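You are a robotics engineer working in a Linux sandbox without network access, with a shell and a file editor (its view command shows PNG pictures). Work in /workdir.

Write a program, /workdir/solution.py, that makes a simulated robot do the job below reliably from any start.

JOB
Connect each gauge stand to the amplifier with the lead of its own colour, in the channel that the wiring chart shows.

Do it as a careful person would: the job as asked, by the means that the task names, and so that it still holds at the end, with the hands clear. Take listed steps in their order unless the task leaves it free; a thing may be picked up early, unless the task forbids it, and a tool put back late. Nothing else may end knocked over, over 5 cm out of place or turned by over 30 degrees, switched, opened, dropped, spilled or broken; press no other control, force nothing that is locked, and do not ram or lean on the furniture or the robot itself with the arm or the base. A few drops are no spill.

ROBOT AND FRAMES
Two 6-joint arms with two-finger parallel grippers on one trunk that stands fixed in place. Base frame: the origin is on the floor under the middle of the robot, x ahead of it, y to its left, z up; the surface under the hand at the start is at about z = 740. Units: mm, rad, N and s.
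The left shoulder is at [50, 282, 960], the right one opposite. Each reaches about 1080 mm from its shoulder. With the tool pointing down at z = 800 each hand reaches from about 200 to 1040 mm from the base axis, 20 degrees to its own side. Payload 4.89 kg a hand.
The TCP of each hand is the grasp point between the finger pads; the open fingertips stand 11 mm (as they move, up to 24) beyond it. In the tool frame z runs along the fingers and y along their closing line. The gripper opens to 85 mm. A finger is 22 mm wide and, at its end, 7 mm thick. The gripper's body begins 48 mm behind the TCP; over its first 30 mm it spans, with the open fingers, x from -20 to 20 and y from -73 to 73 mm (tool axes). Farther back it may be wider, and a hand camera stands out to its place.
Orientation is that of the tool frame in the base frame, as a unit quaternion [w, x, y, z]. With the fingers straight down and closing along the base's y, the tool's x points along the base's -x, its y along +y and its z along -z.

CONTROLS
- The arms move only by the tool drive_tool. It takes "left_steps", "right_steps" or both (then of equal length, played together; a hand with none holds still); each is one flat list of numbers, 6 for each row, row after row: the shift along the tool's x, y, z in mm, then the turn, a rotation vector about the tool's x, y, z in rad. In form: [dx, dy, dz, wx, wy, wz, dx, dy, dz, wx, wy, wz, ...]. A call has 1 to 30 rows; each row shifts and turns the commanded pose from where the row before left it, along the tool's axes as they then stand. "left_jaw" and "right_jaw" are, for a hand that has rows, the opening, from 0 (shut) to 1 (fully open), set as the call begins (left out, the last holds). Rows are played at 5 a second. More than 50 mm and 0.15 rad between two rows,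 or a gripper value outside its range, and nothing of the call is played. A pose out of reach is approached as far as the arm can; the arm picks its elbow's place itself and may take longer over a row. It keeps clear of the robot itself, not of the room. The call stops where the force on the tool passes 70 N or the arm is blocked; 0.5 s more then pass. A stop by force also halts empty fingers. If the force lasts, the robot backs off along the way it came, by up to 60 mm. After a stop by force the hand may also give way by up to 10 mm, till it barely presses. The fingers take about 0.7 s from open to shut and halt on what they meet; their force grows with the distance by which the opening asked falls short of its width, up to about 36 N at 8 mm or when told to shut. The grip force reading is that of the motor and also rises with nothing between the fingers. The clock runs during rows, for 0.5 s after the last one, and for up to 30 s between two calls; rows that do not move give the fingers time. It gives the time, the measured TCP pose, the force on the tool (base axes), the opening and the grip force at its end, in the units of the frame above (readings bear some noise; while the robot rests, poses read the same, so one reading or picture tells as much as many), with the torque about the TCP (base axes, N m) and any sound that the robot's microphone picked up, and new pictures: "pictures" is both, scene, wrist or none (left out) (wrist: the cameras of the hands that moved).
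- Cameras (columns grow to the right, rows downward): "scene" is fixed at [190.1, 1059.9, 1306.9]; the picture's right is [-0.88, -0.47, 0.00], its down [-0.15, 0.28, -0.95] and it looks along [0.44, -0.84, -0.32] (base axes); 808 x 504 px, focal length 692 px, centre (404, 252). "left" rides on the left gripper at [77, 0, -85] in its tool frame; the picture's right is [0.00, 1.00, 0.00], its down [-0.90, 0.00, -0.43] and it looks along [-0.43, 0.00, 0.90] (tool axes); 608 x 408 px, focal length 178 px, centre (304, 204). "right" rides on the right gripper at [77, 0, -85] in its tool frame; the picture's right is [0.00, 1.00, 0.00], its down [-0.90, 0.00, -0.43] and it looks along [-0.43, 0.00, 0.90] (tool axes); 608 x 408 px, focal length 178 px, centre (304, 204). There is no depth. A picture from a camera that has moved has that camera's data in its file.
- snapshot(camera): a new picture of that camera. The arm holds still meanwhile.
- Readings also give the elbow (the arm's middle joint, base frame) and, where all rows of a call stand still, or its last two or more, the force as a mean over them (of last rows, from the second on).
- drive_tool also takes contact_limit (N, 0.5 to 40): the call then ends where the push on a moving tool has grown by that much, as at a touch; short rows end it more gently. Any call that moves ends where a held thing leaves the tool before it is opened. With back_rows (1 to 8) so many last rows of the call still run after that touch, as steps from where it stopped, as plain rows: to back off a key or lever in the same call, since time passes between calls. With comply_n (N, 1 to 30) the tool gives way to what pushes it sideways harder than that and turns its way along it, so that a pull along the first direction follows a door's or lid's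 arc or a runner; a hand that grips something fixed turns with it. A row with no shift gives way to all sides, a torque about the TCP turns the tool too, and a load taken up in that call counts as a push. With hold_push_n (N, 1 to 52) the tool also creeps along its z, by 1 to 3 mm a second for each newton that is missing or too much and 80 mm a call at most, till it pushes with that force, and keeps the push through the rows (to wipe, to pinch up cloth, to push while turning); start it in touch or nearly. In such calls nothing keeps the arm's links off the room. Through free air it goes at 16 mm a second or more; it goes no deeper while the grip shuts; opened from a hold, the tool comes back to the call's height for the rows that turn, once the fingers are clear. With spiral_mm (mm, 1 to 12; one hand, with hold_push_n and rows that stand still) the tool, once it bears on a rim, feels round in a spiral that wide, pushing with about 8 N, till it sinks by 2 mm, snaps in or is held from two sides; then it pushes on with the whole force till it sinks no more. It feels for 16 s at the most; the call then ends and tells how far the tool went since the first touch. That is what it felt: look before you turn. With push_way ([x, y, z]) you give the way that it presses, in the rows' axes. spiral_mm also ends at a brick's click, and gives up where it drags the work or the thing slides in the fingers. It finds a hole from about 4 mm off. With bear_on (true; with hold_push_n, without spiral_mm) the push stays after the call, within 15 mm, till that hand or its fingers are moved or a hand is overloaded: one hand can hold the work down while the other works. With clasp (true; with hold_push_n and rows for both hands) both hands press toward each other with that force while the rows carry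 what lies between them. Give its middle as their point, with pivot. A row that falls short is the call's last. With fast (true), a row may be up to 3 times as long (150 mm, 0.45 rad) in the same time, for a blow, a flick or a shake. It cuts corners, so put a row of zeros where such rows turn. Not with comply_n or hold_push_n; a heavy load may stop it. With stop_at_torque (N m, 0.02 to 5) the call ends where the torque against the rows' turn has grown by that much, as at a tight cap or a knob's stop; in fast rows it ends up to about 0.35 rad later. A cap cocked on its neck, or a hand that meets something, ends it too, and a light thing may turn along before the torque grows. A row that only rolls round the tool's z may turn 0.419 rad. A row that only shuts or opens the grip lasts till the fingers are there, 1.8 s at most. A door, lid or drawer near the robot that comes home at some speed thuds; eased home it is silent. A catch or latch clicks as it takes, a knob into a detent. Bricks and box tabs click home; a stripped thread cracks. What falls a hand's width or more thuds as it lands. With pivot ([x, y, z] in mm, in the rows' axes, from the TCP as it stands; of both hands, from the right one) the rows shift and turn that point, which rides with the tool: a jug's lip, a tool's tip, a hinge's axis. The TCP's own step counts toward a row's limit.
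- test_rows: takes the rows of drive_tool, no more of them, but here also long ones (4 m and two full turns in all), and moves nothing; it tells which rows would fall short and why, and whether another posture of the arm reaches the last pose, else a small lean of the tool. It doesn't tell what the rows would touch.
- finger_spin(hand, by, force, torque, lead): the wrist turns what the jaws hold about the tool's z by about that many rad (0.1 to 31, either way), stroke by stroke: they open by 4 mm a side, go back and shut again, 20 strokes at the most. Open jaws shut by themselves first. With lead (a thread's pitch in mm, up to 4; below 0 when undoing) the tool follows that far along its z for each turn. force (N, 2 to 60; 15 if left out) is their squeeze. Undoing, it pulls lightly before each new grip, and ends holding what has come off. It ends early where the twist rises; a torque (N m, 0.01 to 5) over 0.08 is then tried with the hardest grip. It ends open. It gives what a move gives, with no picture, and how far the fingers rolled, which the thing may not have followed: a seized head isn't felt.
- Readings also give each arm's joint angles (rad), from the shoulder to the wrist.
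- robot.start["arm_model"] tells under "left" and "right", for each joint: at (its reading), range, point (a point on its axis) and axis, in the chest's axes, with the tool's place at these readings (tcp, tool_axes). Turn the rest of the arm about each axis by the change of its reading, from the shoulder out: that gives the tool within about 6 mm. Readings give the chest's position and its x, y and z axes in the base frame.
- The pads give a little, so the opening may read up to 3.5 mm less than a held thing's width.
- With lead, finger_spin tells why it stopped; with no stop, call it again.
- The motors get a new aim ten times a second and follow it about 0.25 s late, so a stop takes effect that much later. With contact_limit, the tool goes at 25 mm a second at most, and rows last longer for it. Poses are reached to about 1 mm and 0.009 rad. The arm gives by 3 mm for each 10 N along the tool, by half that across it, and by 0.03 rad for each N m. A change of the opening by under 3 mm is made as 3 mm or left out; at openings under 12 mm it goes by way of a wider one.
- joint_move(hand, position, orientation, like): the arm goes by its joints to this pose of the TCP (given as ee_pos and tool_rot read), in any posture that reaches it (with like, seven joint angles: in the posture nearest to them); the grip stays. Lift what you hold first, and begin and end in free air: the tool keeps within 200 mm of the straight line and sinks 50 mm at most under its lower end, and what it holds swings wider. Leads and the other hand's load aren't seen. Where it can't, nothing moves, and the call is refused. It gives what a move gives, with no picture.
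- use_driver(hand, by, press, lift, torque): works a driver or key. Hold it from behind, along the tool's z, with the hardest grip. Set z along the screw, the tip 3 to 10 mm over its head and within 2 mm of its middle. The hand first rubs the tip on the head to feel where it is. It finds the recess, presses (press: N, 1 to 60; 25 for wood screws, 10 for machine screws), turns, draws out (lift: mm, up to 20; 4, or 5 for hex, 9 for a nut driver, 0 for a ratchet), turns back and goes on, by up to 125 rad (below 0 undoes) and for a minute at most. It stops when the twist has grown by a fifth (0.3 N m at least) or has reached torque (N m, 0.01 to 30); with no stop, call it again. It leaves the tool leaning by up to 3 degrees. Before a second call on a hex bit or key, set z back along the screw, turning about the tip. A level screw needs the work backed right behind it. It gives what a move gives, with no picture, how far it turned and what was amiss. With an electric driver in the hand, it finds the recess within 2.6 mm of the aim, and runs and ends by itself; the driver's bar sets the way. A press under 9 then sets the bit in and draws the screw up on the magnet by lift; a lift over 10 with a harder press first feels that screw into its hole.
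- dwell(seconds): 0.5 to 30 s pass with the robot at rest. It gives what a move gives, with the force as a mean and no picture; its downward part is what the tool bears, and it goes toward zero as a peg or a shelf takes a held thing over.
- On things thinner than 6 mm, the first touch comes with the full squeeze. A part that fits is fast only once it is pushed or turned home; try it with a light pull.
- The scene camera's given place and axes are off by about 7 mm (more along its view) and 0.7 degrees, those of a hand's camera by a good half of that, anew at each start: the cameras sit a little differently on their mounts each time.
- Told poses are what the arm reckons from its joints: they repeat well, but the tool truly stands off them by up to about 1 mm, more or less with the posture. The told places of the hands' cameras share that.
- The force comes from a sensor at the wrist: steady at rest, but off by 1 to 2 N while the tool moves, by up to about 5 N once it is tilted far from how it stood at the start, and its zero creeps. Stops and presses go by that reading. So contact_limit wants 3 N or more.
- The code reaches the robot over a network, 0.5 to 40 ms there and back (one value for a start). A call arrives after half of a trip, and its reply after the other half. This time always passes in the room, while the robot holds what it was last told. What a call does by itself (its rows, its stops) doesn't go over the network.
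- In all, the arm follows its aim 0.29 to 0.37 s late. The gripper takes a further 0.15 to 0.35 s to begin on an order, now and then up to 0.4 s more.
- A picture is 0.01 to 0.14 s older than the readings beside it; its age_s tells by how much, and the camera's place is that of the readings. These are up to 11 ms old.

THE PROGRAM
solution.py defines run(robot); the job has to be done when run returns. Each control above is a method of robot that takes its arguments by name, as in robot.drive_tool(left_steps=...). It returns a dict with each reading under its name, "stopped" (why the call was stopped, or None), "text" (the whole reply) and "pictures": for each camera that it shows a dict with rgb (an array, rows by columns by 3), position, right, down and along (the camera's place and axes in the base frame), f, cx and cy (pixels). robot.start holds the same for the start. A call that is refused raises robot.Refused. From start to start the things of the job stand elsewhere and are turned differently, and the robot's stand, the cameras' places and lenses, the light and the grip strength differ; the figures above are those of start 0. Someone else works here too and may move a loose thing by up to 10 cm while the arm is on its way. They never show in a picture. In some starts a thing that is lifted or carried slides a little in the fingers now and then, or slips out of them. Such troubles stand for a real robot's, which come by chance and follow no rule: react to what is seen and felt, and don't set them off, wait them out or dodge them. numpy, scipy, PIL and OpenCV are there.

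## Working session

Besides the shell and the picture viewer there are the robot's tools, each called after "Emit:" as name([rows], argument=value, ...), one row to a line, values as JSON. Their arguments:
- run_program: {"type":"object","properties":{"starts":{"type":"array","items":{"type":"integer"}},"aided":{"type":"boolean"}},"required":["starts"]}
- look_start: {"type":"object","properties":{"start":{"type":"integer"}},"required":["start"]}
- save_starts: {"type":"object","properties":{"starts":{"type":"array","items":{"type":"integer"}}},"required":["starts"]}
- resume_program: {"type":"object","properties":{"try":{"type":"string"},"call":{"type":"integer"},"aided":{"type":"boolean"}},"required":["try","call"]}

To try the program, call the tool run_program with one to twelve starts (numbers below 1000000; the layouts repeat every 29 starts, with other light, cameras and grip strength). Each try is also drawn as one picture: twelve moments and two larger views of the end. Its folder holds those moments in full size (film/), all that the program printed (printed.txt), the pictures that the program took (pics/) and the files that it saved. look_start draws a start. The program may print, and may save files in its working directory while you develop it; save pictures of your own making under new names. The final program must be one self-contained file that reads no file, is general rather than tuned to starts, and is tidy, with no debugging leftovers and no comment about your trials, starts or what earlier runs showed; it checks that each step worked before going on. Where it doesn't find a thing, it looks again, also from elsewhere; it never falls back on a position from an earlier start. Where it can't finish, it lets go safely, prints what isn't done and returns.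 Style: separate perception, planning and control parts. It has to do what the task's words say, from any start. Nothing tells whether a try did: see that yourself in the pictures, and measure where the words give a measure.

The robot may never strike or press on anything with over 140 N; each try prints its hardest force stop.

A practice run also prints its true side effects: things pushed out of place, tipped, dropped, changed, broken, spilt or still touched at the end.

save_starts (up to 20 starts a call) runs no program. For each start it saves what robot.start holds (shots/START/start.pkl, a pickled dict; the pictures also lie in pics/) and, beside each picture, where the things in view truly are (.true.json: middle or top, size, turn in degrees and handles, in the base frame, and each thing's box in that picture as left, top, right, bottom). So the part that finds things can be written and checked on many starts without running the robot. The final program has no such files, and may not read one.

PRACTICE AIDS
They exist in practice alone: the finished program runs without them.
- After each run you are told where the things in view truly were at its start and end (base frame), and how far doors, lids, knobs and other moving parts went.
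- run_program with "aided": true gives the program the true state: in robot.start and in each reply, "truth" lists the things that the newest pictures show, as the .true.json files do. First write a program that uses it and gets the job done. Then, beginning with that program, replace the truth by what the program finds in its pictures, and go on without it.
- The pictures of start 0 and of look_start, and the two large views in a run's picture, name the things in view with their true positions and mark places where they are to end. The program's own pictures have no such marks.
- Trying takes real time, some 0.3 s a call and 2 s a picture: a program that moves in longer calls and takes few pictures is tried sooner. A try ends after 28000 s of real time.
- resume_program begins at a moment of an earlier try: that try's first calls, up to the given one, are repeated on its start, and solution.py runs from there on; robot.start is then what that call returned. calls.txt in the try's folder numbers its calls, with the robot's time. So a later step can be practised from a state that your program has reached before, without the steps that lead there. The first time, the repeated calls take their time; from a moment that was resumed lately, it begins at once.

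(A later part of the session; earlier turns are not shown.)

```bash
cd /workdir/dev; cat parts/p5_plan.py
```

```text
# ----------------------------------------------------------------------------
# Planning: reach, room, grips and the next move
# ----------------------------------------------------------------------------

TILTS = (rad(20), rad(28), rad(13), rad(35))
LEANS = (0.0, rad(14), rad(-14), rad(27), rad(-27))
LONGEST_SPAN = 400.0        # between the two plugs of a lead, with the cord still slack
CARRY_HEIGHT = 90.0
LINE_UP_GAP = 25.0          # between a pin and its socket, where the hand takes its last look
HOVER = 55.0                # above a grip, where the hand takes its close look
RELEASE_OPENING = 26.0
RELAY_COST = 120.0
ORDER_COST = 250.0
LEAD_LENGTH = 260.0         # of a folded lead, from its barrels to its bend
ASIDE = 360.0               # from the amplifier's middle: no plugged cord comes to lie there
ASTRIDE_OPENING = 9.0       # wider than a boot, narrower than a barrel
BRACE_RISE = 60.0


class Reach:
    """What one arm reaches without stretching out straight or leaving its posture."""

    def __init__(self, model, chest, chest_axes):
        frame = Pose(np.array(chest, float), np.array(chest_axes, float).T)
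        self.rest = np.array(model["at"])
        self.limits = np.array(model["range"], float)
        self.limits[3, 0] = 0.4
        self.limits[6] *= 0.96
        self.points = frame.to_base(model["point"])
        self.axes = np.array(model["axis"]) @ frame.axes.T
        self.tool = Pose(frame.to_base(model["tcp"]), frame.axes @ np.array(model["tool_axes"]).T)

    def _forward(self, joints):
        turn, shift, points, axes = np.eye(3), np.zeros(3), [], []
        steps = turn_matrix(self.axes * (joints - self.rest)[:, None])
        for point, axis, step in zip(self.points, self.axes, steps):
            points.append(turn @ point + shift)
            axes.append(turn @ axis)
            shift, turn = turn @ (point - step @ point) + shift, turn @ step
        return Pose(turn @ self.tool.position + shift, turn @ self.tool.axes), np.array(points), np.array(axes)

    def links(self, pose):
        """The forearm and wrist as balls when the hand is at a pose; None if it is out of reach."""
        joints = self.rest.copy()
        joints[6] -= pose.angles[0]
        for _ in range(14):
            tool, points, axes = self._forward(joints)
            miss = np.r_[(pose.position - tool.position) / 300, turn_vector(pose.axes @ tool.axes.T)]
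            if np.abs(miss).max() < 3e-3:
                chain = [*points[3:6], points[6] + 100 * axes[6]]
                centres = np.vstack([np.linspace(a, b, n) for a, b, n in zip(chain, chain[1:], (10, 4, 4))])
                return np.column_stack([centres, np.full(len(centres), 52.0)])
            slopes = np.vstack([np.cross(axes, tool.position - points).T / 300, axes.T])
            change = slopes.T @ np.linalg.solve(slopes @ slopes.T + 1e-3 * np.eye(6), miss)
            joints = np.clip(joints + change * min(1, 0.5 / np.abs(change).max()), *self.limits.T)
        return None

    def covers(self, pose):
        return self.links(pose) is not None


@dataclass(frozen=True)
class Grip:
    """How the fingers take a lying plug.

    skew turns them against the plug, which falls in line as they shut; along is
    the place on the plug, from its barrel's middle toward the pin; slack is how
    much wider than needed they open.
    """
    tilt: float
    skew: float = 0.0
    along: float = 0.0
    slack: float = 15.0

    @property
    def turn(self):
        """How far the plug swings as the fingers shut."""
        return wrap(2 * self.skew) / 2

    @property
    def thickness(self):
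        return 2 * (PIN_RADIUS if self.along > BARREL_HALF else
                    CORD_RADIUS if self.along < BOOT_END else BARREL_RADIUS)

    @property
    def can_insert(self):
        return abs(self.along) <= 8 and abs(self.skew) < rad(36)

    @property
    def opening(self):
        return round(self.thickness / math.cos(self.turn) + 21 * abs(math.tan(self.turn)) + self.slack)

    def pose(self, plug):
        """The fingertips end just above the bench and short of the barrel's front."""
        axes = tool_axes(plug.yaw + self.skew, self.tilt)
        ahead = heading(plug.yaw + self.skew)
        front, rear = np.array([(-11, 0, 24), (11, 0, 24)]) @ axes.T
        return Pose(plug.along(self.along) + (11.5 - front @ ahead) * ahead
                    + (0.7 - BARREL_RADIUS - rear[2]) * UP, axes)

    def held(self, plug):
        """The plug as it lies once the fingers have shut."""
        axis = heading(plug.yaw + self.turn)
        return replace(plug, centre=plug.along(self.along) - self.along * axis, axis=axis)

    def shut(self):
        """The same grip once the plug has fallen in line."""
        return replace(self, skew=self.skew - self.turn, slack=Grip.slack)

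    def footprint(self, plug):
        """Points of the bench that the fingertips sweep as they shut."""
        sideways = np.arange(5.0, self.opening / 2 + 9, 2)
        points = lattice(np.arange(-13, 11, 2), np.r_[sideways, -sideways], [0])
        points = plug.along(self.along) + points @ level_axes(plug.yaw + self.skew).T
        return points[np.abs((points - plug.centre) @ heading(plug.yaw + math.pi / 2)) > 8]


def grips_by_preference():
    """Every grip that is worth trying, each with its cost, the plainest first."""
    grips = []
    for (rank, tilt), back, turn, along, slack in itertools.product(
            enumerate(TILTS), (0, math.pi), (0, 15, -15, 25, -25, 34, -34, 46, -46),
            (0, -6, 7, 33, 38, -42, -60), (15, 8)):
        cost = 6 * rank + 1.5 * abs(turn) + 1.1 * abs(along) + 4 * back + 2 * (15 - slack)
        grips.append((cost, Grip(tilt, wrap(back + rad(turn)), along, slack)))
    return sorted(grips, key=lambda entry: entry[0])


def astride(plug, tilt, lean):
    """The hand's pose with a finger on each side of a plug's boot, against the barrel's rear."""
    axes = tool_axes(plug.yaw, tilt)
    corner = plug.along(-BARREL_HALF) - 1.5 * UP
    return Pose(corner - axes @ [-11, 0, fingertip(ASTRIDE_OPENING)], axes).rolled(plug, lean)


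def cord_side(plug):
    """1 if the cord runs off to the left, -1 if to the right."""
    return -1 if plug.axis[1] > 0 else 1


def hand_balls(pose, opening, held=None):
    """A hand at a pose as balls, with a held plug (given in the tool frame) if there is one."""
    balls = gripper_balls(opening)
    if held is not None:
        balls = np.vstack([balls, held.balls()])
    return np.column_stack([pose.to_base(balls[:, :3]), balls[:, 3]])


def ball_gap(some, others):
    return (spatial.distance.cdist(some[:, :3], others[:, :3]) - some[:, 3:] - others[:, 3]).min()


@dataclass
class Move:
    """Take a plug, then either put it in its socket or lay it at a better spot."""
    plug: Plug
    hand: str
    grip: Grip
    socket: tuple
    cost: float
    lean: float = 0.0
    spot: Plug = None


@dataclass
class Sweep:
    """Draw a folded lead aside, with shut fingers that are set down inside its loop."""
    pair: Plug
    hand: str
    poses: list


@dataclass
class Press:
    """Push a plug home from behind; the other hand holds the box down if it has a brace."""
    hand: str
    tilt: float
    lean: float
    brace: Pose = None


@dataclass
class Scene:
    """What is known of the bench. A socket is (box name, index)."""
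    boxes: dict = field(default_factory=dict)
    wanted: dict = field(default_factory=dict)      # socket to lead colour
    filled: set = field(default_factory=set)
    home: set = field(default_factory=set)          # those of the filled whose plugs are fast
    loose: list = field(default_factory=list)
    bench: BenchView = None

    def entering(self, socket, depth):
        return entering_plug(self.wanted[socket], self.boxes[socket[0]], socket[1], depth)

    def seated(self):
        return [self.entering(socket, HOME_DEPTH) for socket in self.filled]

    def free_sockets(self, colour):
        return [socket for socket, own in self.wanted.items() if own == colour and socket not in self.filled]

    def plugs(self, colour):
        return [plug for plug in self.loose if plug.colour == colour]

    def pair(self, colour):
        """For a lead that lies folded, a plug midway between its two; else None."""
        plugs = self.plugs(colour)
        if (len(plugs) < 2 or np.linalg.norm(plugs[0].centre - plugs[1].centre) > 100
                or plugs[0].axis @ plugs[1].axis < 0.6):
            return None
        axis = plugs[0].axis + plugs[1].axis
        return Plug(colour, (plugs[0].centre + plugs[1].centre) / 2, axis / np.linalg.norm(axis))


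class Obstacles:
    """The boxes and plugs of a scene, but for the one plug that is being handled."""

    def __init__(self, scene, handled=None):
        blocks = [(box, block) for box in scene.boxes.values() for block in box.blocks()]
        self.origins = np.array([box.place([0, 0, 0]) for box, _ in blocks])[:, None]
        self.axes = np.array([level_axes(box.yaw) for box, _ in blocks])
        self.low, self.high = np.array([block for _, block in blocks]).transpose(1, 0, 2)[:, :, None]
        self.plugs = [plug.balls() for plug in scene.seated() + scene.loose if plug is not handled]

    def room(self, balls):
        """The least gap between some balls and any obstacle."""
        local = (balls[:, :3] - self.origins) @ self.axes
        gap = (np.linalg.norm(local - np.clip(local, self.low, self.high), axis=2) - balls[:, 3]).min()
        return min(gap, ball_gap(balls, np.vstack(self.plugs))) if self.plugs else gap

    def route(self, start, goal, opening, held=None):
        """Poses from start to goal: straight if there is room, else higher or farther out."""
        ends = min(self.room(hand_balls(pose, opening, held)) for pose in (start, goal))
        best = (-np.inf, None)
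        for lift, back in sorted(itertools.product((0, 30, 80, 160), (0, 30, 70)), key=sum):
            top = min(start.position[2], goal.position[2]) + lift
            vias = [pose.moved([-back, 0, max(0, top - pose.position[2])]) for pose in (start, goal)]
            poses = [start, *vias, goal] if lift or back else [start, goal]
            room = min(self.room(hand_balls(pose, opening, held)) for pose in subdivide(poses, 15, 0.12))
            if room >= min(14, ends - 1):
                return poses[1:]
            best = max(best, (room, poses[1:]), key=lambda entry: entry[0])
        return best[1]


class Planner:
    """Chooses grips, spots and the order of the work."""

    def __init__(self, scene, reach):
        self.scene, self.reach = scene, reach
        self.grips = grips_by_preference()
        self.failures = []      # moves that came to nothing
        self.relayed = None     # the last move that only brought a plug to a better spot
        self.sweeps = []        # the colours of the leads that were drawn aside, once for each time
        self.at_work = None     # the hand that is already over the plug
        self.cord_limit = 0     # how many points under the fingertips may have cord on them

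    def picks(self, plug, obstacles, usable=lambda grip: True):
        """The grips that have room at a plug and trap no cord, with their costs, the plainest first."""
        failed = {replace(move.grip, slack=0) for move in self.failures if move.plug.colour == plug.colour
                  and np.linalg.norm(move.plug.centre - plug.centre) < 8}
        for cost, grip in self.grips:
            if not usable(grip) or replace(grip, slack=0) in failed or abs(wrap(plug.yaw + grip.skew)) > rad(150):
                continue
            balls = hand_balls(grip.pose(plug), grip.opening)
            if (all(obstacles.room(balls + [0, 0, lift, 0]) > 1.5 for lift in (0, HOVER / 2, HOVER))
                    and ball_gap(balls, plug.balls()) > 2.5
                    and (not grip.turn or obstacles.room(grip.held(plug).balls()) > 0)
                    and self.scene.bench.cords_over(grip.footprint(plug)).sum() <= self.cord_limit):
                yield cost, grip

    def hands_for(self, *poses):
        """The hands that reach all these poses: first the one at work, else the nearer one."""
        side = sum(pose.position[1] - 300 * pose.axes[1, 2] for pose in poses)
        return (hand for hand in sorted(SIDES, key=lambda hand: (hand != self.at_work, -SIDES[hand] * side))
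                if all(self.reach[hand].covers(pose) for pose in poses))

    def lean_at(self, socket, pose):
        """The least sideways lean with which a hand that is at a socket keeps clear of the boxes, or None."""
        home, fixed = self.scene.entering(socket, HOME_DEPTH), Obstacles(replace(self.scene, loose=[]))
        for lean in LEANS:
            leant = pose.rolled(home, lean)
            poses = [leant, leant.raised(HOVER), leant.moved(-LINE_UP_GAP * home.axis).moved(CARRY_HEIGHT * UP)]
            if all(fixed.room(hand_balls(pose, RELEASE_OPENING)) > 1 for pose in poses):
                return lean
        return None

    def inserters(self, socket):
        """The hands and tilts with which a socket can be reached, each with the lean that it takes."""
        home, ways = self.scene.entering(socket, HOME_DEPTH), {}
        for tilt in TILTS:
            pose = Grip(tilt).pose(home)
            lean = self.lean_at(socket, pose)
            if lean is not None:
                ways.update({(hand, tilt): lean for hand in self.hands_for(pose.rolled(home, lean))})
        return ways

    def direct(self, plug, socket, obstacles):
        """The best move that takes a plug straight to its socket, or None."""
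        inserters, home = self.inserters(socket), self.scene.entering(socket, HOME_DEPTH)
        for cost, grip in itertools.islice(self.picks(plug, obstacles, lambda grip: grip.can_insert), 30):
            pick = grip.pose(plug)
            for hand in self.hands_for(pick, pick.moved(HOVER * UP), grip.shut().pose(home)):
                if (hand, grip.tilt) in inserters:
                    return Move(plug, hand, grip, socket, cost, inserters[hand, grip.tilt])
        return None

    def spot_for(self, move, obstacles):
        """A bare place that the move's hand reaches and from which the plug can go to its socket."""
        plug, bench, grip = move.plug, self.scene.bench, move.grip.shut()
        places = lattice(np.arange(520, 900, 12), np.arange(-480, 481, 20), plug.yaw + rad(30) * np.arange(-6, 6))
        places = places[(np.abs(wrap(places[:, 2])) < rad(115)) & (np.abs(wrap(places[:, 2] + grip.skew)) < rad(150))]
        costs = (np.linalg.norm(places[:, :2] - plug.centre[:2], axis=1)
                 + 0.4 * np.linalg.norm(places[:, :2] - self.scene.entering(move.socket, 0).centre[:2], axis=1)
                 + 80 * np.abs(wrap(places[:, 2] - plug.yaw)))
        for other in self.scene.seated():
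            if other.colour == plug.colour:
                span = np.linalg.norm(places[:, :2] - other.centre[:2], axis=1)
                costs += 20 * np.clip(span - LONGEST_SPAN, 0, None)
        ahead, left, _ = np.vstack([lattice(range(-24, 25, 4), range(-28, 29, 4), [0]),
                                    lattice(range(-48, 53, 4), (-8, -4, 0, 4, 8), [0])]).T
        cos, sin = np.cos(places[:, 2:]), np.sin(places[:, 2:])
        points = np.stack([places[:, :1] + cos * ahead - sin * left,
                           places[:, 1:2] + sin * ahead + cos * left], axis=-1)
        costs += 6 * (~bench.bare()[bench.cells(points)]).sum(axis=1)
        inserters = self.inserters(move.socket)
        for index in np.argsort(costs)[:1500]:
            spot = lying_plug(plug.colour, *places[index])
            # The cord may swing the plug part of the way back once it is let go.
            swung = lying_plug(plug.colour, *places[index, :2], spot.yaw + 0.6 * wrap(plug.yaw - spot.yaw))
            pose = grip.pose(spot)
            if (all(obstacles.room(hand_balls(Grip(TILTS[0]).pose(lying), 29)) > 10 for lying in (spot, swung))
                    and obstacles.room(np.vstack([hand_balls(pose, grip.opening), spot.balls()])) > 6
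                    and self.reach[move.hand].covers(pose.moved(HOVER * UP))
                    and any(self.reach[hand].covers(Grip(tilt).pose(swung).moved([15, -20 * SIDES[hand], HOVER]))
                            for hand, tilt in inserters)):
                return spot
        return None

    def relay(self, plug, socket, obstacles):
        """A move that only brings a plug to a better spot, or None."""
        tried = set()
        for cost, grip in itertools.islice(self.picks(plug, obstacles), 30):
            pick = grip.pose(plug)
            for hand in self.hands_for(pick, pick.moved(HOVER * UP)):
                kind = (hand, abs(grip.skew) > math.pi / 2)
                if kind not in tried:
                    tried.add(kind)
                    move = Move(plug, hand, grip, socket, cost + RELAY_COST)
                    move.spot = self.spot_for(move, obstacles)
                    if move.spot is not None:
                        return move
        return None

    def covering(self, colour):
        """How much of the other loose leads this one will hang over, or near, once it is plugged in."""
        ends = [self.scene.entering(socket, 0).centre[1] for socket in self.scene.free_sockets(colour)]
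        ys = np.ravel([plug.along(np.linspace(-LEAD_LENGTH, PIN_TIP, 30))[:, 1]
                       for plug in self.scene.loose if plug.colour != colour])
        return np.exp(-np.abs(ys - np.clip(ys, min(ends), max(ends))) / 40).sum()

    def misorder(self, plug, socket):
        """What it costs to begin a folded lead with this plug and socket.

        The socket on the lead's own side comes first. It takes the rear plug, so that the other
        stays clear of the boxes. A lead from far out gives its front plug: the rear one would
        shove the other into the cords that are already there.
        """
        pair = self.scene.pair(plug.colour)
        if pair is None:
            return 0.0
        side = cord_side(pair)
        ys = [side * self.scene.entering(free, 0).centre[1] for free in self.scene.free_sockets(plug.colour)]
        own_side = side * self.scene.entering(socket, 0).centre[1] == max(ys)
        rear = side * np.cross(pair.axis, plug.centre - pair.centre)[2] > 0
        far_out = side * pair.centre[1] - max(ys) > 200
        return ORDER_COST * (2 * (not own_side) + (rear == far_out))

    def urgency(self, plug, socket):
        """Low for what should go first: what is begun, then the one that will cover least."""
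        if len(self.scene.free_sockets(plug.colour)) == 1:
            return -4 * ORDER_COST
        if self.relayed is not None and (socket, plug.colour) == (self.relayed.socket, self.relayed.plug.colour):
            if plug is min(self.scene.plugs(plug.colour),
                           key=lambda own: np.linalg.norm(own.centre - self.relayed.spot.centre)):
                return -ORDER_COST
        waiting = sorted((colour for colour in HUES if len(self.scene.free_sockets(colour)) == 2), key=self.covering)
        return 3 * ORDER_COST * waiting.index(plug.colour) + self.misorder(plug, socket)

    def sweep(self, pair):
        """The way out to the bench's end for a folded lead, or None if no hand can go it."""
        bench, side = self.scene.bench, cord_side(pair)
        front, ends = bench.edges()
        end = ends[side] + 10 * side
        inside = pair.along(-np.arange(50.0, 171, 10))[:, :2]
        inside = inside[:max(1, (inside[:, 0] > front + 25).sum())]
        ys = np.linspace(inside[-1, 1] + 60 * side, end - 220 * side, 60)
        lane = next((x for x in front + np.arange(85, 25, -10) if not bench.cords_over(
            lattice(x + np.arange(-24, 37, 2), ys, [0]), but=pair.colour).any()), front + 25)
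        points = [inside[0], inside[-1], (lane, ys[0]), (lane, ys[-1]), (front + 150, end)]
        poses = [Pose(np.r_[point, BENCH + fingertip(0) + 1.5], tool_axes(pair.yaw, 0)) for point in points]
        fixed = Obstacles(replace(self.scene, loose=[]))
        if min(fixed.room(hand_balls(pose, 0)) for pose in subdivide(poses, 20, 1)) < 5:
            return None
        return next((Sweep(pair, hand, poses) for hand in self.hands_for(*poses)), None)

    def next_sweep(self):
        """A lead that lies in front of another would be buried under its cord, so it goes aside first."""
        self.at_work, middle = None, self.scene.boxes[AMPLIFIER].y
        pairs = [pair for pair in map(self.scene.pair, HUES)
                 if pair is not None and abs(pair.centre[1] - middle) < ASIDE]
        buried = [pair for pair, other in itertools.permutations(pairs, 2)
                  if cord_side(pair) == cord_side(other) and pair.along(-100)[0] < other.along(-100)[0]
                  and self.sweeps.count(pair.colour) < 3]
        return next(filter(None, map(self.sweep, buried)), None)

    def move_for(self, plug, socket, hand):
        """The best move for one plug, with this hand if it will do."""
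        self.at_work = hand
        obstacles = Obstacles(self.scene, plug)
        return self.direct(plug, socket, obstacles) or self.relay(plug, socket, obstacles)

    def next_move(self, cord_limit):
        self.at_work, self.cord_limit = None, cord_limit
        pairs = [(self.urgency(plug, socket), plug, socket)
                 for plug in self.scene.loose for socket in self.scene.free_sockets(plug.colour)]
        best = (np.inf, None)
        for urgency, plug, socket in sorted(pairs, key=lambda pair: pair[0]):
            if urgency >= best[0]:
                break
            obstacles = Obstacles(self.scene, plug)
            move = self.direct(plug, socket, obstacles)
            if move is None and urgency + RELAY_COST < best[0]:
                move = self.relay(plug, socket, obstacles)
            if move is not None and urgency + move.cost < best[0]:
                best = (urgency + move.cost, move)
        return best[1]

    def brace(self, socket, hand, other, pose):
        """Where a shut hand can press on the amplifier while the other, at a pose, pushes a plug in."""
        box, obstacles = self.scene.boxes[socket[0]], Obstacles(self.scene)
        arm = self.reach[other].links(pose)
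        if arm is None:
            return None
        arm, best = np.vstack([arm, hand_balls(pose, 9)]), (12.0, None)
        for ahead, left, yaw, tilt in itertools.product((20, 45, 85), (-0.6, 0, 0.5), (15, 40, 65, 90), (5, 20, 35)):
            axes = tool_axes(rad(-SIDES[hand] * yaw), rad(tilt))
            brace = Pose(box.place([ahead, left * box.offsets[socket[1]], 72]) - axes @ [11, 0, 24], axes)
            links = self.reach[hand].links(brace.moved(BRACE_RISE * UP))
            if links is not None and all(obstacles.room(np.vstack([links, hand_balls(brace, 0)]) + [0, 0, lift, 0]) > 8
                                         for lift in (12, 50)):
                gap = min(ball_gap(np.vstack([links - [0, 0, BRACE_RISE, 0], hand_balls(brace, 0)])
                                   + [0, 0, lift, 0], arm) for lift in (0, BRACE_RISE))
                best = max(best, (min(gap, 50 + 20 * left - abs(ahead - 45) / 10), brace), key=lambda entry: entry[0])
        return best[1]



    def press(self, socket, hand):
        """How to push a plug home: with this hand if it will do, and with the light amplifier held down."""
        self.at_work, home = hand, self.scene.entering(socket, HOME_DEPTH)
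        leans = {tilt: self.lean_at(socket, astride(home, tilt, 0)) for tilt in TILTS[:2]}
        ways = [Press(hand, tilt, lean) for tilt, lean in leans.items() if lean is not None
                for hand in self.hands_for(astride(home, tilt, lean))]
        if socket[0] == AMPLIFIER:
            offset = CHANNEL_OFFSETS[socket[1]]
            for way in sorted(ways, key=lambda way: SIDES[way.hand] * offset < 0):
                way.brace = self.brace(socket, other_hand(way.hand), way.hand, astride(home, way.tilt, way.lean))
                if way.brace is not None:
                    return way
        return ways[0] if ways else None
```

```bash
cd /workdir/dev; cat parts/p6_control.py parts/p7_job.py
```

```text
# ----------------------------------------------------------------------------
# Control: the arms
# ----------------------------------------------------------------------------

FULL_OPENING = 85.0
ROWS_PER_CALL = 30
ARM_STIFFNESS = 3.0     # N for each mm


class Trouble(Exception):
    """A step did not work out."""


class Arms:
    """Drives the hands along poses and keeps track of where each is aimed."""

    def __init__(self, robot):
        self.robot = robot
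        self.readings = dict(robot.start)
        self.aims = {hand: self.pose(hand) for hand in SIDES}
        self.mounts = {hand: np.zeros(6) for hand in SIDES}
        self.snapped = False

    def pose(self, hand):
        w, x, y, z = self.readings[f"{hand}_tool_rot"]
        return Pose(np.array(self.readings[f"{hand}_ee_pos"], float), Rotation.from_quat([x, y, z, w]).as_matrix())

    def force(self, hand):
        return np.array(self.readings[f"{hand}_force"], float)

    def opening(self, hand):
        return self.readings[f"{hand}_grip_width"]

    def look(self, hand):
        data = self.robot.snapshot(camera=hand)["pictures"][hand]
        return Picture(data, hand, self.pose(hand), self.opening(hand), self.mounts[hand])

    def play(self, paths, opening=None, **options):
        """One call, with a row for each pose of each hand's path; gives why it stopped early."""
        for hand, path in paths.items():
            rows = [np.r_[before.to_tool(pose.position), turn_vector(before.axes.T @ pose.axes)]
                    for before, pose in zip([self.aims[hand], *path], path)]
            options[f"{hand}_steps"] = np.round(rows, 6).ravel().tolist()
            if opening is not None:
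                options[f"{hand}_jaw"] = opening / FULL_OPENING
        reply = self.robot.drive_tool(**options)
        self.readings.update(reply)
        self.snapped |= "snap" in str(reply.get("heard"))
        for hand, path in paths.items():
            self.aims[hand] = self._aim_after(hand, path, reply["stopped"])
        return reply["stopped"]

    def _aim_after(self, hand, path, stopped):
        if not stopped:
            return path[-1]
        pose = self.pose(hand)
        if "row's line" not in stopped:
            return pose
        return min(subdivide([self.aims[hand], *path], 0.4, 0.01),
                   key=lambda aim: np.dot(pose.gap(aim), (1, 100)))

    def follow(self, routes, step=40.0, opening=None, **options):
        """Drive hands together through their poses, pausing at each; gives why they stopped early."""
        paths = {}
        for hand, poses in routes.items():
            legs = zip([self.aims[hand], *poses], poses)
            paths[hand] = [pose for leg in legs for pose in subdivide(leg, step, 0.13) + [leg[1]]]
        count = max(map(len, paths.values()))
        for first in range(0, count, ROWS_PER_CALL):
            rows = range(first, min(first + ROWS_PER_CALL, count))
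            part = {hand: [path[min(row, len(path) - 1)] for row in rows] for hand, path in paths.items()}
            stopped = self.play(part, opening, **options)
            if stopped:
                return stopped
        return None

    def travel(self, routes, within=6.0, **options):
        """Follow routes through free air, and make sure that the hands end within so many mm of their goals."""
        for _ in range(3):
            stopped = self.follow(routes, **options)
            if stopped:
                raise Trouble(f"the way was blocked ({stopped})")
            gaps = {hand: self.pose(hand).gap(poses[-1]) for hand, poses in routes.items()}
            routes = {hand: routes[hand][-1:] for hand, (distance, angle) in gaps.items()
                      if distance > 1.6 or angle > 0.016}
            if not routes:
                return
            self.aims.update({hand: self.pose(hand) for hand in routes})
        if any(gaps[hand][0] > within for hand in routes):
            raise Trouble("a hand did not reach its place")

    def set_opening(self, hand, opening):
        self.play({hand: [self.aims[hand]]}, opening)

    def shift(self, hand, shift, step=40.0, **options):
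        return self.follow({hand: [self.aims[hand].moved(shift)]}, step, **options)

    def centre(self, hand, point, goal):
        """Bring a point of the tool frame onto a goal, as closely as the joints allow."""
        for _ in range(3):
            miss = goal - self.pose(hand).to_base(point)
            if np.linalg.norm(miss) < 0.7:
                return
            self.shift(hand, miss * (1 if np.linalg.norm(miss) > 2 else 0.7))

    def feel_round(self, hand, way):
        """Press lightly along a way, and search in a spiral for a hole."""
        aim = self.aims[hand]
        self.play({hand: [aim] * 5}, hold_push_n=9, spiral_mm=7, push_way=(way @ aim.axes).tolist())
        self.aims[hand] = self.pose(hand)

    def bear_down(self, hand, force):
        """Press straight down, and keep pressing till this hand is moved again."""
        aim = self.aims[hand]
        self.play({hand: [aim] * 8}, hold_push_n=force, bear_on=True, push_way=(-UP @ aim.axes).tolist())
        self.aims[hand] = self.pose(hand).moved(-force / ARM_STIFFNESS * UP)


# ----------------------------------------------------------------------------
# The job
# ----------------------------------------------------------------------------

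# Views are given for the left hand, and mirrored for the right one.
# First looks: TCP x, y, z, yaw and tilt (degrees).
FIRST_VIEWS = ((640, 200, 990, 0, 40), (600, 330, 1000, 10, 35), (600, 130, 1020, -10, 30))
# Socket looks: the spot looked at (left of the amplifier), yaw, distance, elevation, tilt.
SOCKET_VIEWS = ((260, 0, 230, 25, 48), (290, 35, 300, 45, 25), (130, -10, 300, 60, 5), (80, -50, 270, 30, 42))
# Chart and bench looks: TCP ahead of the front faces, left of the amplifier, z, yaw, tilt.
CHART_VIEWS = ((-40, 140, 1060, -15, 78), (60, 130, 1090, -25, 82), (-100, 170, 1050, -20, 75))
BENCH_VIEWS = ((-60, 200, 985, 0, -10), (-30, 110, 1000, 0, -18), (-50, 380, 970, 0, 0))
PARKING = (500, 450, 1000, 0, 0)

CARRY_LIMIT = 9.0
PUSH_LIMIT = 48.0
BRACE_FORCE = 32.0
LABEL_HEIGHT = 17.0
SEATED_DEPTH = 13.0     # from here on a socket holds its plug
MOST_MOVES = 40


def mirrored(hand, x, y, z, yaw, tilt, origin=(0.0, 0.0)):
    side = SIDES[hand]
    return Pose(np.array([origin[0] + x, origin[1] + side * y, z]), tool_axes(rad(side * yaw), rad(tilt)))


def viewpoint(target, yaw, distance, elevation, tilt):
    """The hand's pose that has its camera at this distance and bearing from a target."""
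    axes = tool_axes(yaw, tilt)
    eye = target - distance * (math.cos(elevation) * heading(yaw) - math.sin(elevation) * UP)
    return Pose(eye - axes @ CAMERA_PLACE, axes)


def holding(held, plug, lean):
    """The hand's pose that puts a held plug (tool frame), pin ahead, at a level plug's place."""
    axes = tool_axes(plug.yaw, math.atan2(held.axis[2], -held.axis[0]))
    return Pose(plug.along(PIN_TIP) - axes @ held.along(PIN_TIP), axes).rolled(plug, lean)


def showing(held, plug, lean):
    """Like holding, but lowered till the camera sees the barrel's front against a stand's white label."""
    pose = holding(held, plug, 0)
    eye, front = pose.to_base(CAMERA_PLACE), plug.along(BARREL_HALF) + BARREL_RADIUS * UP
    behind = front + (front - eye) * (HOME_DEPTH + LINE_UP_GAP) / ((front - eye) @ plug.axis)
    return pose.moved(-np.clip(behind[2] - BENCH - LABEL_HEIGHT, 4, 18) * UP).rolled(plug, lean)


class Job:
    """Looks, chooses a move, makes it and checks it, till every socket has its plug."""

    def __init__(self, robot):
        self.arms, self.scene = Arms(robot), Scene()
        start = robot.start
        self.planner = Planner(self.scene, {
            hand: Reach(start["arm_model"][hand], start["chest position"], start["chest axes"]) for hand in SIDES})
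        self.surveyed = False
        self.presses = []

    # Looking

    def go(self, goals, opening=FULL_OPENING, plug=None, within=6.0):
        """Bring empty hands to poses, round whatever is known to be in the way."""
        routes = {hand: [goal] for hand, goal in goals.items()}
        if self.scene.boxes:
            obstacles = Obstacles(self.scene, plug)
            routes = {hand: obstacles.route(self.arms.aims[hand], goal, round(opening)) for hand, goal in goals.items()}
        self.arms.travel(routes, within, opening=opening)

    def park(self, *hands):
        self.go({hand: mirrored(hand, *PARKING) for hand in hands}, within=np.inf)

    def look_from(self, pose_of):
        self.go({hand: pose_of(hand) for hand in SIDES}, within=np.inf)
        return [self.arms.look(hand) for hand in SIDES]

    @property
    def origin(self):
        """The foremost front face's x and the amplifier's y."""
        return min(box.x for box in self.scene.boxes.values()), self.scene.boxes[AMPLIFIER].y

    def survey(self):
        """Find the stands and the amplifier, and settle the cameras' mounts on their sockets."""
        names, boxes, pictures = [AMPLIFIER, *HUES], {}, []
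        for view in FIRST_VIEWS:
            pictures += self.look_from(lambda hand: mirrored(hand, *view))
            boxes.update(find_boxes(pictures[-2:], [name for name in names if name not in boxes]))
            if len(boxes) == len(names):
                break
        else:
            raise Trouble("not found: " + ", ".join(name for name in names if name not in boxes))
        self.scene.boxes = boxes
        x, y = self.origin
        for left, yaw, distance, elevation, tilt in SOCKET_VIEWS:
            pictures += self.look_from(lambda hand: viewpoint(
                np.array([x, y + SIDES[hand] * left, BENCH + SOCKET_HEIGHT]),
                rad(SIDES[hand] * yaw), distance, rad(elevation), rad(tilt)))
        calibrate(pictures, boxes, self.arms.mounts, self.scene.filled)
        for colour in HUES:
            boxes[colour].yaw = stand_yaw(pictures, boxes[colour])
        self.surveyed = True

    def read_wiring(self):
        readings = []
        for view in CHART_VIEWS:
            readings += filter(None, map(read_chart, self.look_from(lambda hand: mirrored(hand, *view, self.origin))))
            wiring = wiring_from(readings)
            if wiring:
                for colour, channel in wiring.items():
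                    self.scene.wanted[colour, 0] = self.scene.wanted[AMPLIFIER, channel] = colour
                return
        raise Trouble("the wiring chart could not be read")

    def look_over_bench(self, view):
        """Add a view to what is known of the bench; gives whether every plug is accounted for."""
        scene = self.scene
        for picture in self.look_from(lambda hand: mirrored(hand, *view, self.origin)):
            scene.bench.add(picture)
        scene.loose = [plug for colour in HUES if scene.free_sockets(colour)
                       for plug in scene.bench.plugs(colour)[:len(scene.free_sockets(colour))]]
        scene.bench.mark_cords(scene.loose)
        standing = {socket: scene.bench.standing_out(scene.entering(socket, HOME_DEPTH)) for socket in scene.filled}
        self.standing = standing
        return len(scene.loose) + len(scene.filled) == len(scene.wanted)

    def look_closely(self, hand, plugs):
        """Find lying plugs again in a picture from just above them."""
        scene, found = self.scene, []
        picture = self.arms.look(hand)
        scene.bench.add(picture)
        for old in plugs:
            pattern = plug_pattern(picture, old.colour, scene.bench.shown[-1])
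            plug = fit_lying_plug(picture, old.colour, pattern, old.centre, 6)
            if plug.score < 0.55 or np.linalg.norm(plug.centre - old.centre) > 12:
                raise Trouble(f"the {old.colour} plug is not where it was")
            scene.loose = [plug if other is old else other for other in scene.loose]
            found.append(plug)
        scene.bench.mark_cords(scene.loose)
        return found

    # Drawing a lead aside

    def draw_aside(self, sweep):
        arms, hand, colour = self.arms, sweep.hand, sweep.pair.colour
        self.planner.sweeps.append(colour)
        self.park(other_hand(hand))
        self.go({hand: sweep.poses[0].moved(HOVER * UP - 30 * sweep.pair.axis)})
        self.look_closely(hand, self.scene.plugs(colour))
        start, *rest = sweep.poses
        arms.travel({hand: [start.moved(HOVER * UP), start.moved(15 * UP)]}, step=15, opening=0)
        arms.follow({hand: [start]}, step=3, contact_limit=5)
        if arms.pose(hand).position[2] > start.position[2] + 1.5:
            raise Trouble("something lies under the fingers")
        if arms.follow({hand: rest}, step=30, contact_limit=CARRY_LIMIT):
            raise Trouble(f"the {colour} lead caught on something")
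        back = rest[-1].toward(rest[-2], 0.05)
        arms.travel({hand: [back, back.moved(HOVER * UP)]}, step=15)

    # Handling a plug

    def approach(self, move):
        """Hover over the plug and look closely; gives the move as it stands after that look."""
        for _ in range(3):
            self.park(other_hand(move.hand))
            self.go({move.hand: move.grip.pose(move.plug).moved(HOVER * UP)}, move.grip.opening, move.plug)
            plug, = self.look_closely(move.hand, [move.plug])
            again = self.planner.move_for(plug, move.socket, move.hand)
            if again is None:
                raise Trouble(f"no room to take the {plug.colour} plug")
            distance, angle = again.grip.pose(plug).gap(move.grip.pose(move.plug))
            same, move = again.hand == move.hand and distance < 25 and angle < 0.7, again
            if same:
                return move
        raise Trouble("no grip was settled on")

    def pick(self, move):
        """Take the plug; gives it in the tool frame."""
        arms, hand, grip = self.arms, move.hand, move.grip
        pose = grip.pose(move.plug)
        self.go({hand: pose.moved(HOVER * UP)}, grip.opening, move.plug)
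        arms.travel({hand: [pose.moved(19 * UP)]}, step=20)
        arms.follow({hand: [pose]}, step=3, contact_limit=5)
        if arms.pose(hand).position[2] > pose.position[2] + 2:
            raise Trouble("something lies under the fingers")
        arms.set_opening(hand, 0)
        if not -3.5 < arms.opening(hand) - grip.thickness < (1.5 if move.spot is None or not grip.turn else 10):
            raise Trouble(f"the fingers shut to {arms.opening(hand):.1f} mm, not on the plug alone")
        held = grip.held(move.plug).in_tool(arms.pose(hand))
        held.centre[1] = held.axis[1] = 0
        held.axis /= np.linalg.norm(held.axis)
        return (see_held(arms.look(hand), held, lying=True) if move.spot is None else None) or held

    def carry(self, move, poses):
        stopped = self.arms.follow({move.hand: poses}, step=30, contact_limit=CARRY_LIMIT)
        if self.arms.opening(move.hand) < move.grip.thickness / 2:
            raise Trouble(f"the {move.plug.colour} plug slipped out")
        if stopped:
            raise Trouble(f"the {move.plug.colour} lead caught on something")
        if self.arms.pose(move.hand).gap(poses[-1])[0] > 1.6:
            self.arms.travel({move.hand: poses[-1:]})

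    def carry_to(self, move, held, goal):
        """Lift the plug over the other leads, carry it across and come down on a pose."""
        start = self.arms.aims[move.hand]
        height = BENCH + 20 + (CARRY_HEIGHT if start.gap(goal)[0] > 120 else HOVER)
        start, above = (pose.moved(max(0, height - pose.position[2]) * UP) for pose in (start, goal))
        across = Obstacles(self.scene, move.plug).route(start, above, round(move.grip.thickness), held)
        self.carry(move, [start, *across, goal])

    def lay_down(self, move, held, spot):
        arms, pose = self.arms, move.grip.shut().pose(spot)
        self.carry_to(move, held, pose.moved(12 * UP))
        arms.follow({move.hand: [pose]}, step=3, contact_limit=4)
        self.release(move.hand)

    def release(self, hand):
        self.arms.set_opening(hand, max(RELEASE_OPENING, self.arms.opening(hand)))
        self.arms.follow({hand: [self.arms.aims[hand].raised(HOVER)]}, step=15)

    def line_up(self, move, held):
        """Hold the pin before the socket, and see where both are; gives the plug in the tool frame."""
        scene = self.scene
        box, index = scene.boxes[move.socket[0]], move.socket[1]
        self.carry_to(move, held, showing(held, scene.entering(move.socket, -LINE_UP_GAP), move.lean))
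        picture = self.arms.look(move.hand)
        seen = see_held(picture, held, lying=False)
        if seen is None or np.linalg.norm(seen.centre - held.centre) > 7:
            raise Trouble(f"the {held.colour} plug has slid in the fingers")
        offset = socket_offset(picture, box, index)
        if offset is None:
            self.surveyed = False
            raise Trouble(f"no socket where that of the {box.name} box should be")
        box.x, box.y, _ = box.place([0, offset[0], 0])
        pose = holding(seen, scene.entering(move.socket, SEATED_DEPTH + 6), move.lean)
        if (Obstacles(replace(scene, loose=[])).room(hand_balls(pose, RELEASE_OPENING)) < 0
                or not self.planner.reach[move.hand].covers(pose)):
            raise Trouble(f"the {held.colour} plug sits askew in the fingers")
        return seen

    def depth(self, hand, held, socket):
        """How far the pin's tip is inside the box."""
        return self.scene.boxes[socket[0]].local(self.arms.pose(hand).to_base(held.along(PIN_TIP)))[0]

    def find_mouth(self, move, held):
        """Poke lightly at the socket; if the pin bears on the rim, feel round for the hole."""
        arms, hand, entry = self.arms, move.hand, self.scene.entering(move.socket, -7)
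        arms.travel({hand: [holding(held, entry, move.lean)]}, step=8)
        arms.centre(hand, held.along(PIN_TIP), entry.along(PIN_TIP))
        arms.shift(hand, 17 * entry.axis, step=1, contact_limit=6)
        for _ in range(2):
            if self.depth(hand, held, move.socket) > 6.5:
                return
            arms.feel_round(hand, entry.axis)
        if self.depth(hand, held, move.socket) < 6.5:
            raise Trouble(f"the {held.colour} pin did not find its socket")

    def push(self, hand, held, socket, limit, deepest):
        """Push a plug on till it snaps, the force passes a limit or it is at the deepest; then ease off."""
        arms, way = self.arms, self.scene.entering(socket, 0).axis
        rest, force = arms.force(hand) @ way, 0.0
        while not arms.snapped and force < limit and self.depth(hand, held, socket) < deepest:
            left = min(deepest, HOME_DEPTH) - self.depth(hand, held, socket)
            arms.shift(hand, np.clip(min(0.7 * left, (limit - force) / ARM_STIFFNESS + 1), 1.5, 7) * way, step=2.5)
            force = rest - arms.force(hand) @ way
        arms.shift(hand, -force / ARM_STIFFNESS * way)

    def insert(self, move, held):
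        """Push the plug in as far as it goes without shifting the box."""
        name, index = move.socket
        self.arms.snapped = False
        self.find_mouth(move, held)
        limit = 18 - abs(self.scene.boxes[name].offsets[index]) / 15
        self.push(move.hand, held, move.socket, limit, HOME_DEPTH + min(2, 3 - move.grip.along))
        if not self.arms.snapped and self.depth(move.hand, held, move.socket) < SEATED_DEPTH:
            raise Trouble(f"the {held.colour} pin jams in its socket")

    def hold_down(self, hand, pose):
        self.go({hand: pose.moved(BRACE_RISE * UP)}, opening=0)
        self.arms.travel({hand: [pose.moved(10 * UP)]}, step=15)
        if self.arms.follow({hand: [pose.moved(-8 * UP)]}, step=3, contact_limit=6):
            self.arms.bear_down(hand, BRACE_FORCE)

    def press_home(self, socket, hand=None):
        """Push a plug that is in its socket home from behind, where the fingers cannot slip on it."""
        arms, scene = self.arms, self.scene
        press = self.planner.press(socket, hand)
        if press is None:
            raise Trouble(f"no hand reaches the {scene.wanted[socket]} plug")
        hand, idle = press.hand, other_hand(press.hand)
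        plug = scene.entering(socket, SEATED_DEPTH - 6)
        pose = astride(plug, press.tilt, press.lean)
        self.park(idle)
        self.go({hand: pose.raised(HOVER)}, RELEASE_OPENING)
        arms.follow({hand: [pose.raised(20), pose]}, step=10, contact_limit=CARRY_LIMIT)
        arms.centre(hand, np.zeros(3), pose.position)
        arms.set_opening(hand, ASTRIDE_OPENING)
        if press.brace:
            self.hold_down(idle, press.brace)
        arms.snapped = False
        self.push(hand, plug.in_tool(pose), socket, PUSH_LIMIT, HOME_DEPTH + 5)
        if press.brace:
            arms.travel({idle: [press.brace.moved(BRACE_RISE * UP)]}, step=15)
            self.park(idle)
        arms.shift(hand, -3 * plug.axis)
        self.release(hand)
        if not arms.snapped:
            self.surveyed = False
            raise Trouble(f"the {plug.colour} plug did not snap home")
        scene.home.add(socket)

    def make(self, move):
        held = self.pick(move)
        try:
            if move.spot is not None:
                self.lay_down(move, held, move.spot)
                self.planner.relayed = move
                return
            held = self.line_up(move, held)
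            self.insert(move, held)
        except Trouble:
            self.put_aside(move, held)
            raise
        self.release(move.hand)
        self.scene.filled.add(move.socket)
        self.scene.loose = [plug for plug in self.scene.loose if plug is not move.plug]
        if self.arms.snapped:
            self.scene.home.add(move.socket)
        else:
            self.press_home(move.socket, move.hand)

    def put_aside(self, move, held):
        """After a failure, lay a plug that is still held back on the bench."""
        arms, hand = self.arms, move.hand
        if arms.opening(hand) < move.grip.thickness / 2:
            return
        if move.spot is None and self.depth(hand, held, move.socket) > -15:
            arms.shift(hand, -30 * held.in_base(arms.pose(hand)).axis, step=5)
        now = held.in_base(arms.pose(hand))
        spot = self.planner.spot_for(replace(move, plug=now), Obstacles(self.scene, move.plug))
        self.lay_down(move, held, spot or move.plug)

    def free_hands(self):
        """Open the fingers of a hand that is down by the work, and raise it."""
        for hand in SIDES:
            if self.arms.pose(hand).position[2] < BENCH + 75:
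                self.release(hand)

    # The whole

    def missing(self):
        return [socket for socket in self.scene.wanted if socket not in self.scene.home]

    def step(self):
        """Look, and do the next thing."""
        scene, planner = self.scene, self.planner
        if not self.surveyed:
            self.survey()
        if not scene.wanted:
            self.read_wiring()
        scene.bench = BenchView(scene.boxes, scene.seated())
        for view in BENCH_VIEWS:
            if not self.look_over_bench(view) and view != BENCH_VIEWS[-1]:
                continue
            for socket in scene.filled - scene.home:
                if self.presses.count(socket) < 2:
                    self.presses.append(socket)
                    return self.press_home(socket)
            sweep = planner.next_sweep()
            if sweep is not None:
                return self.draw_aside(sweep)
            move = planner.next_move(3) or planner.next_move(25)
            if move is not None:
                try:
                    move = self.approach(move)
                    return self.make(move)
                except Trouble:
                    planner.failures.append(move)
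                    raise
        raise Trouble("no plug that can be taken was found")

    def work(self):
        troubles = 0
        for _ in range(MOST_MOVES):
            try:
                self.step()
                troubles = 0
            except Trouble as trouble:
                print(f"Trying again: {trouble}.")
                troubles += 1
                self.free_hands()
            if troubles >= 4 or (self.scene.wanted and not self.missing()):
                break
        self.park(*SIDES)

    def report(self):
        if not self.scene.wanted:
            print("Not done: no lead is connected.")
        for name, index in self.missing():
            place = f"channel {index + 1}" if name == AMPLIFIER else f"the {name} stand"
            print(f"Not done: the {self.scene.wanted[name, index]} lead is not in {place}.")
        if self.scene.wanted and not self.missing():
            print("All four stands are connected.")


def run(robot):
    job = Job(robot)
    try:
        job.work()
    except (Trouble, robot.Refused) as trouble:
        print(f"Stopped: {trouble}.")
    job.report()
```

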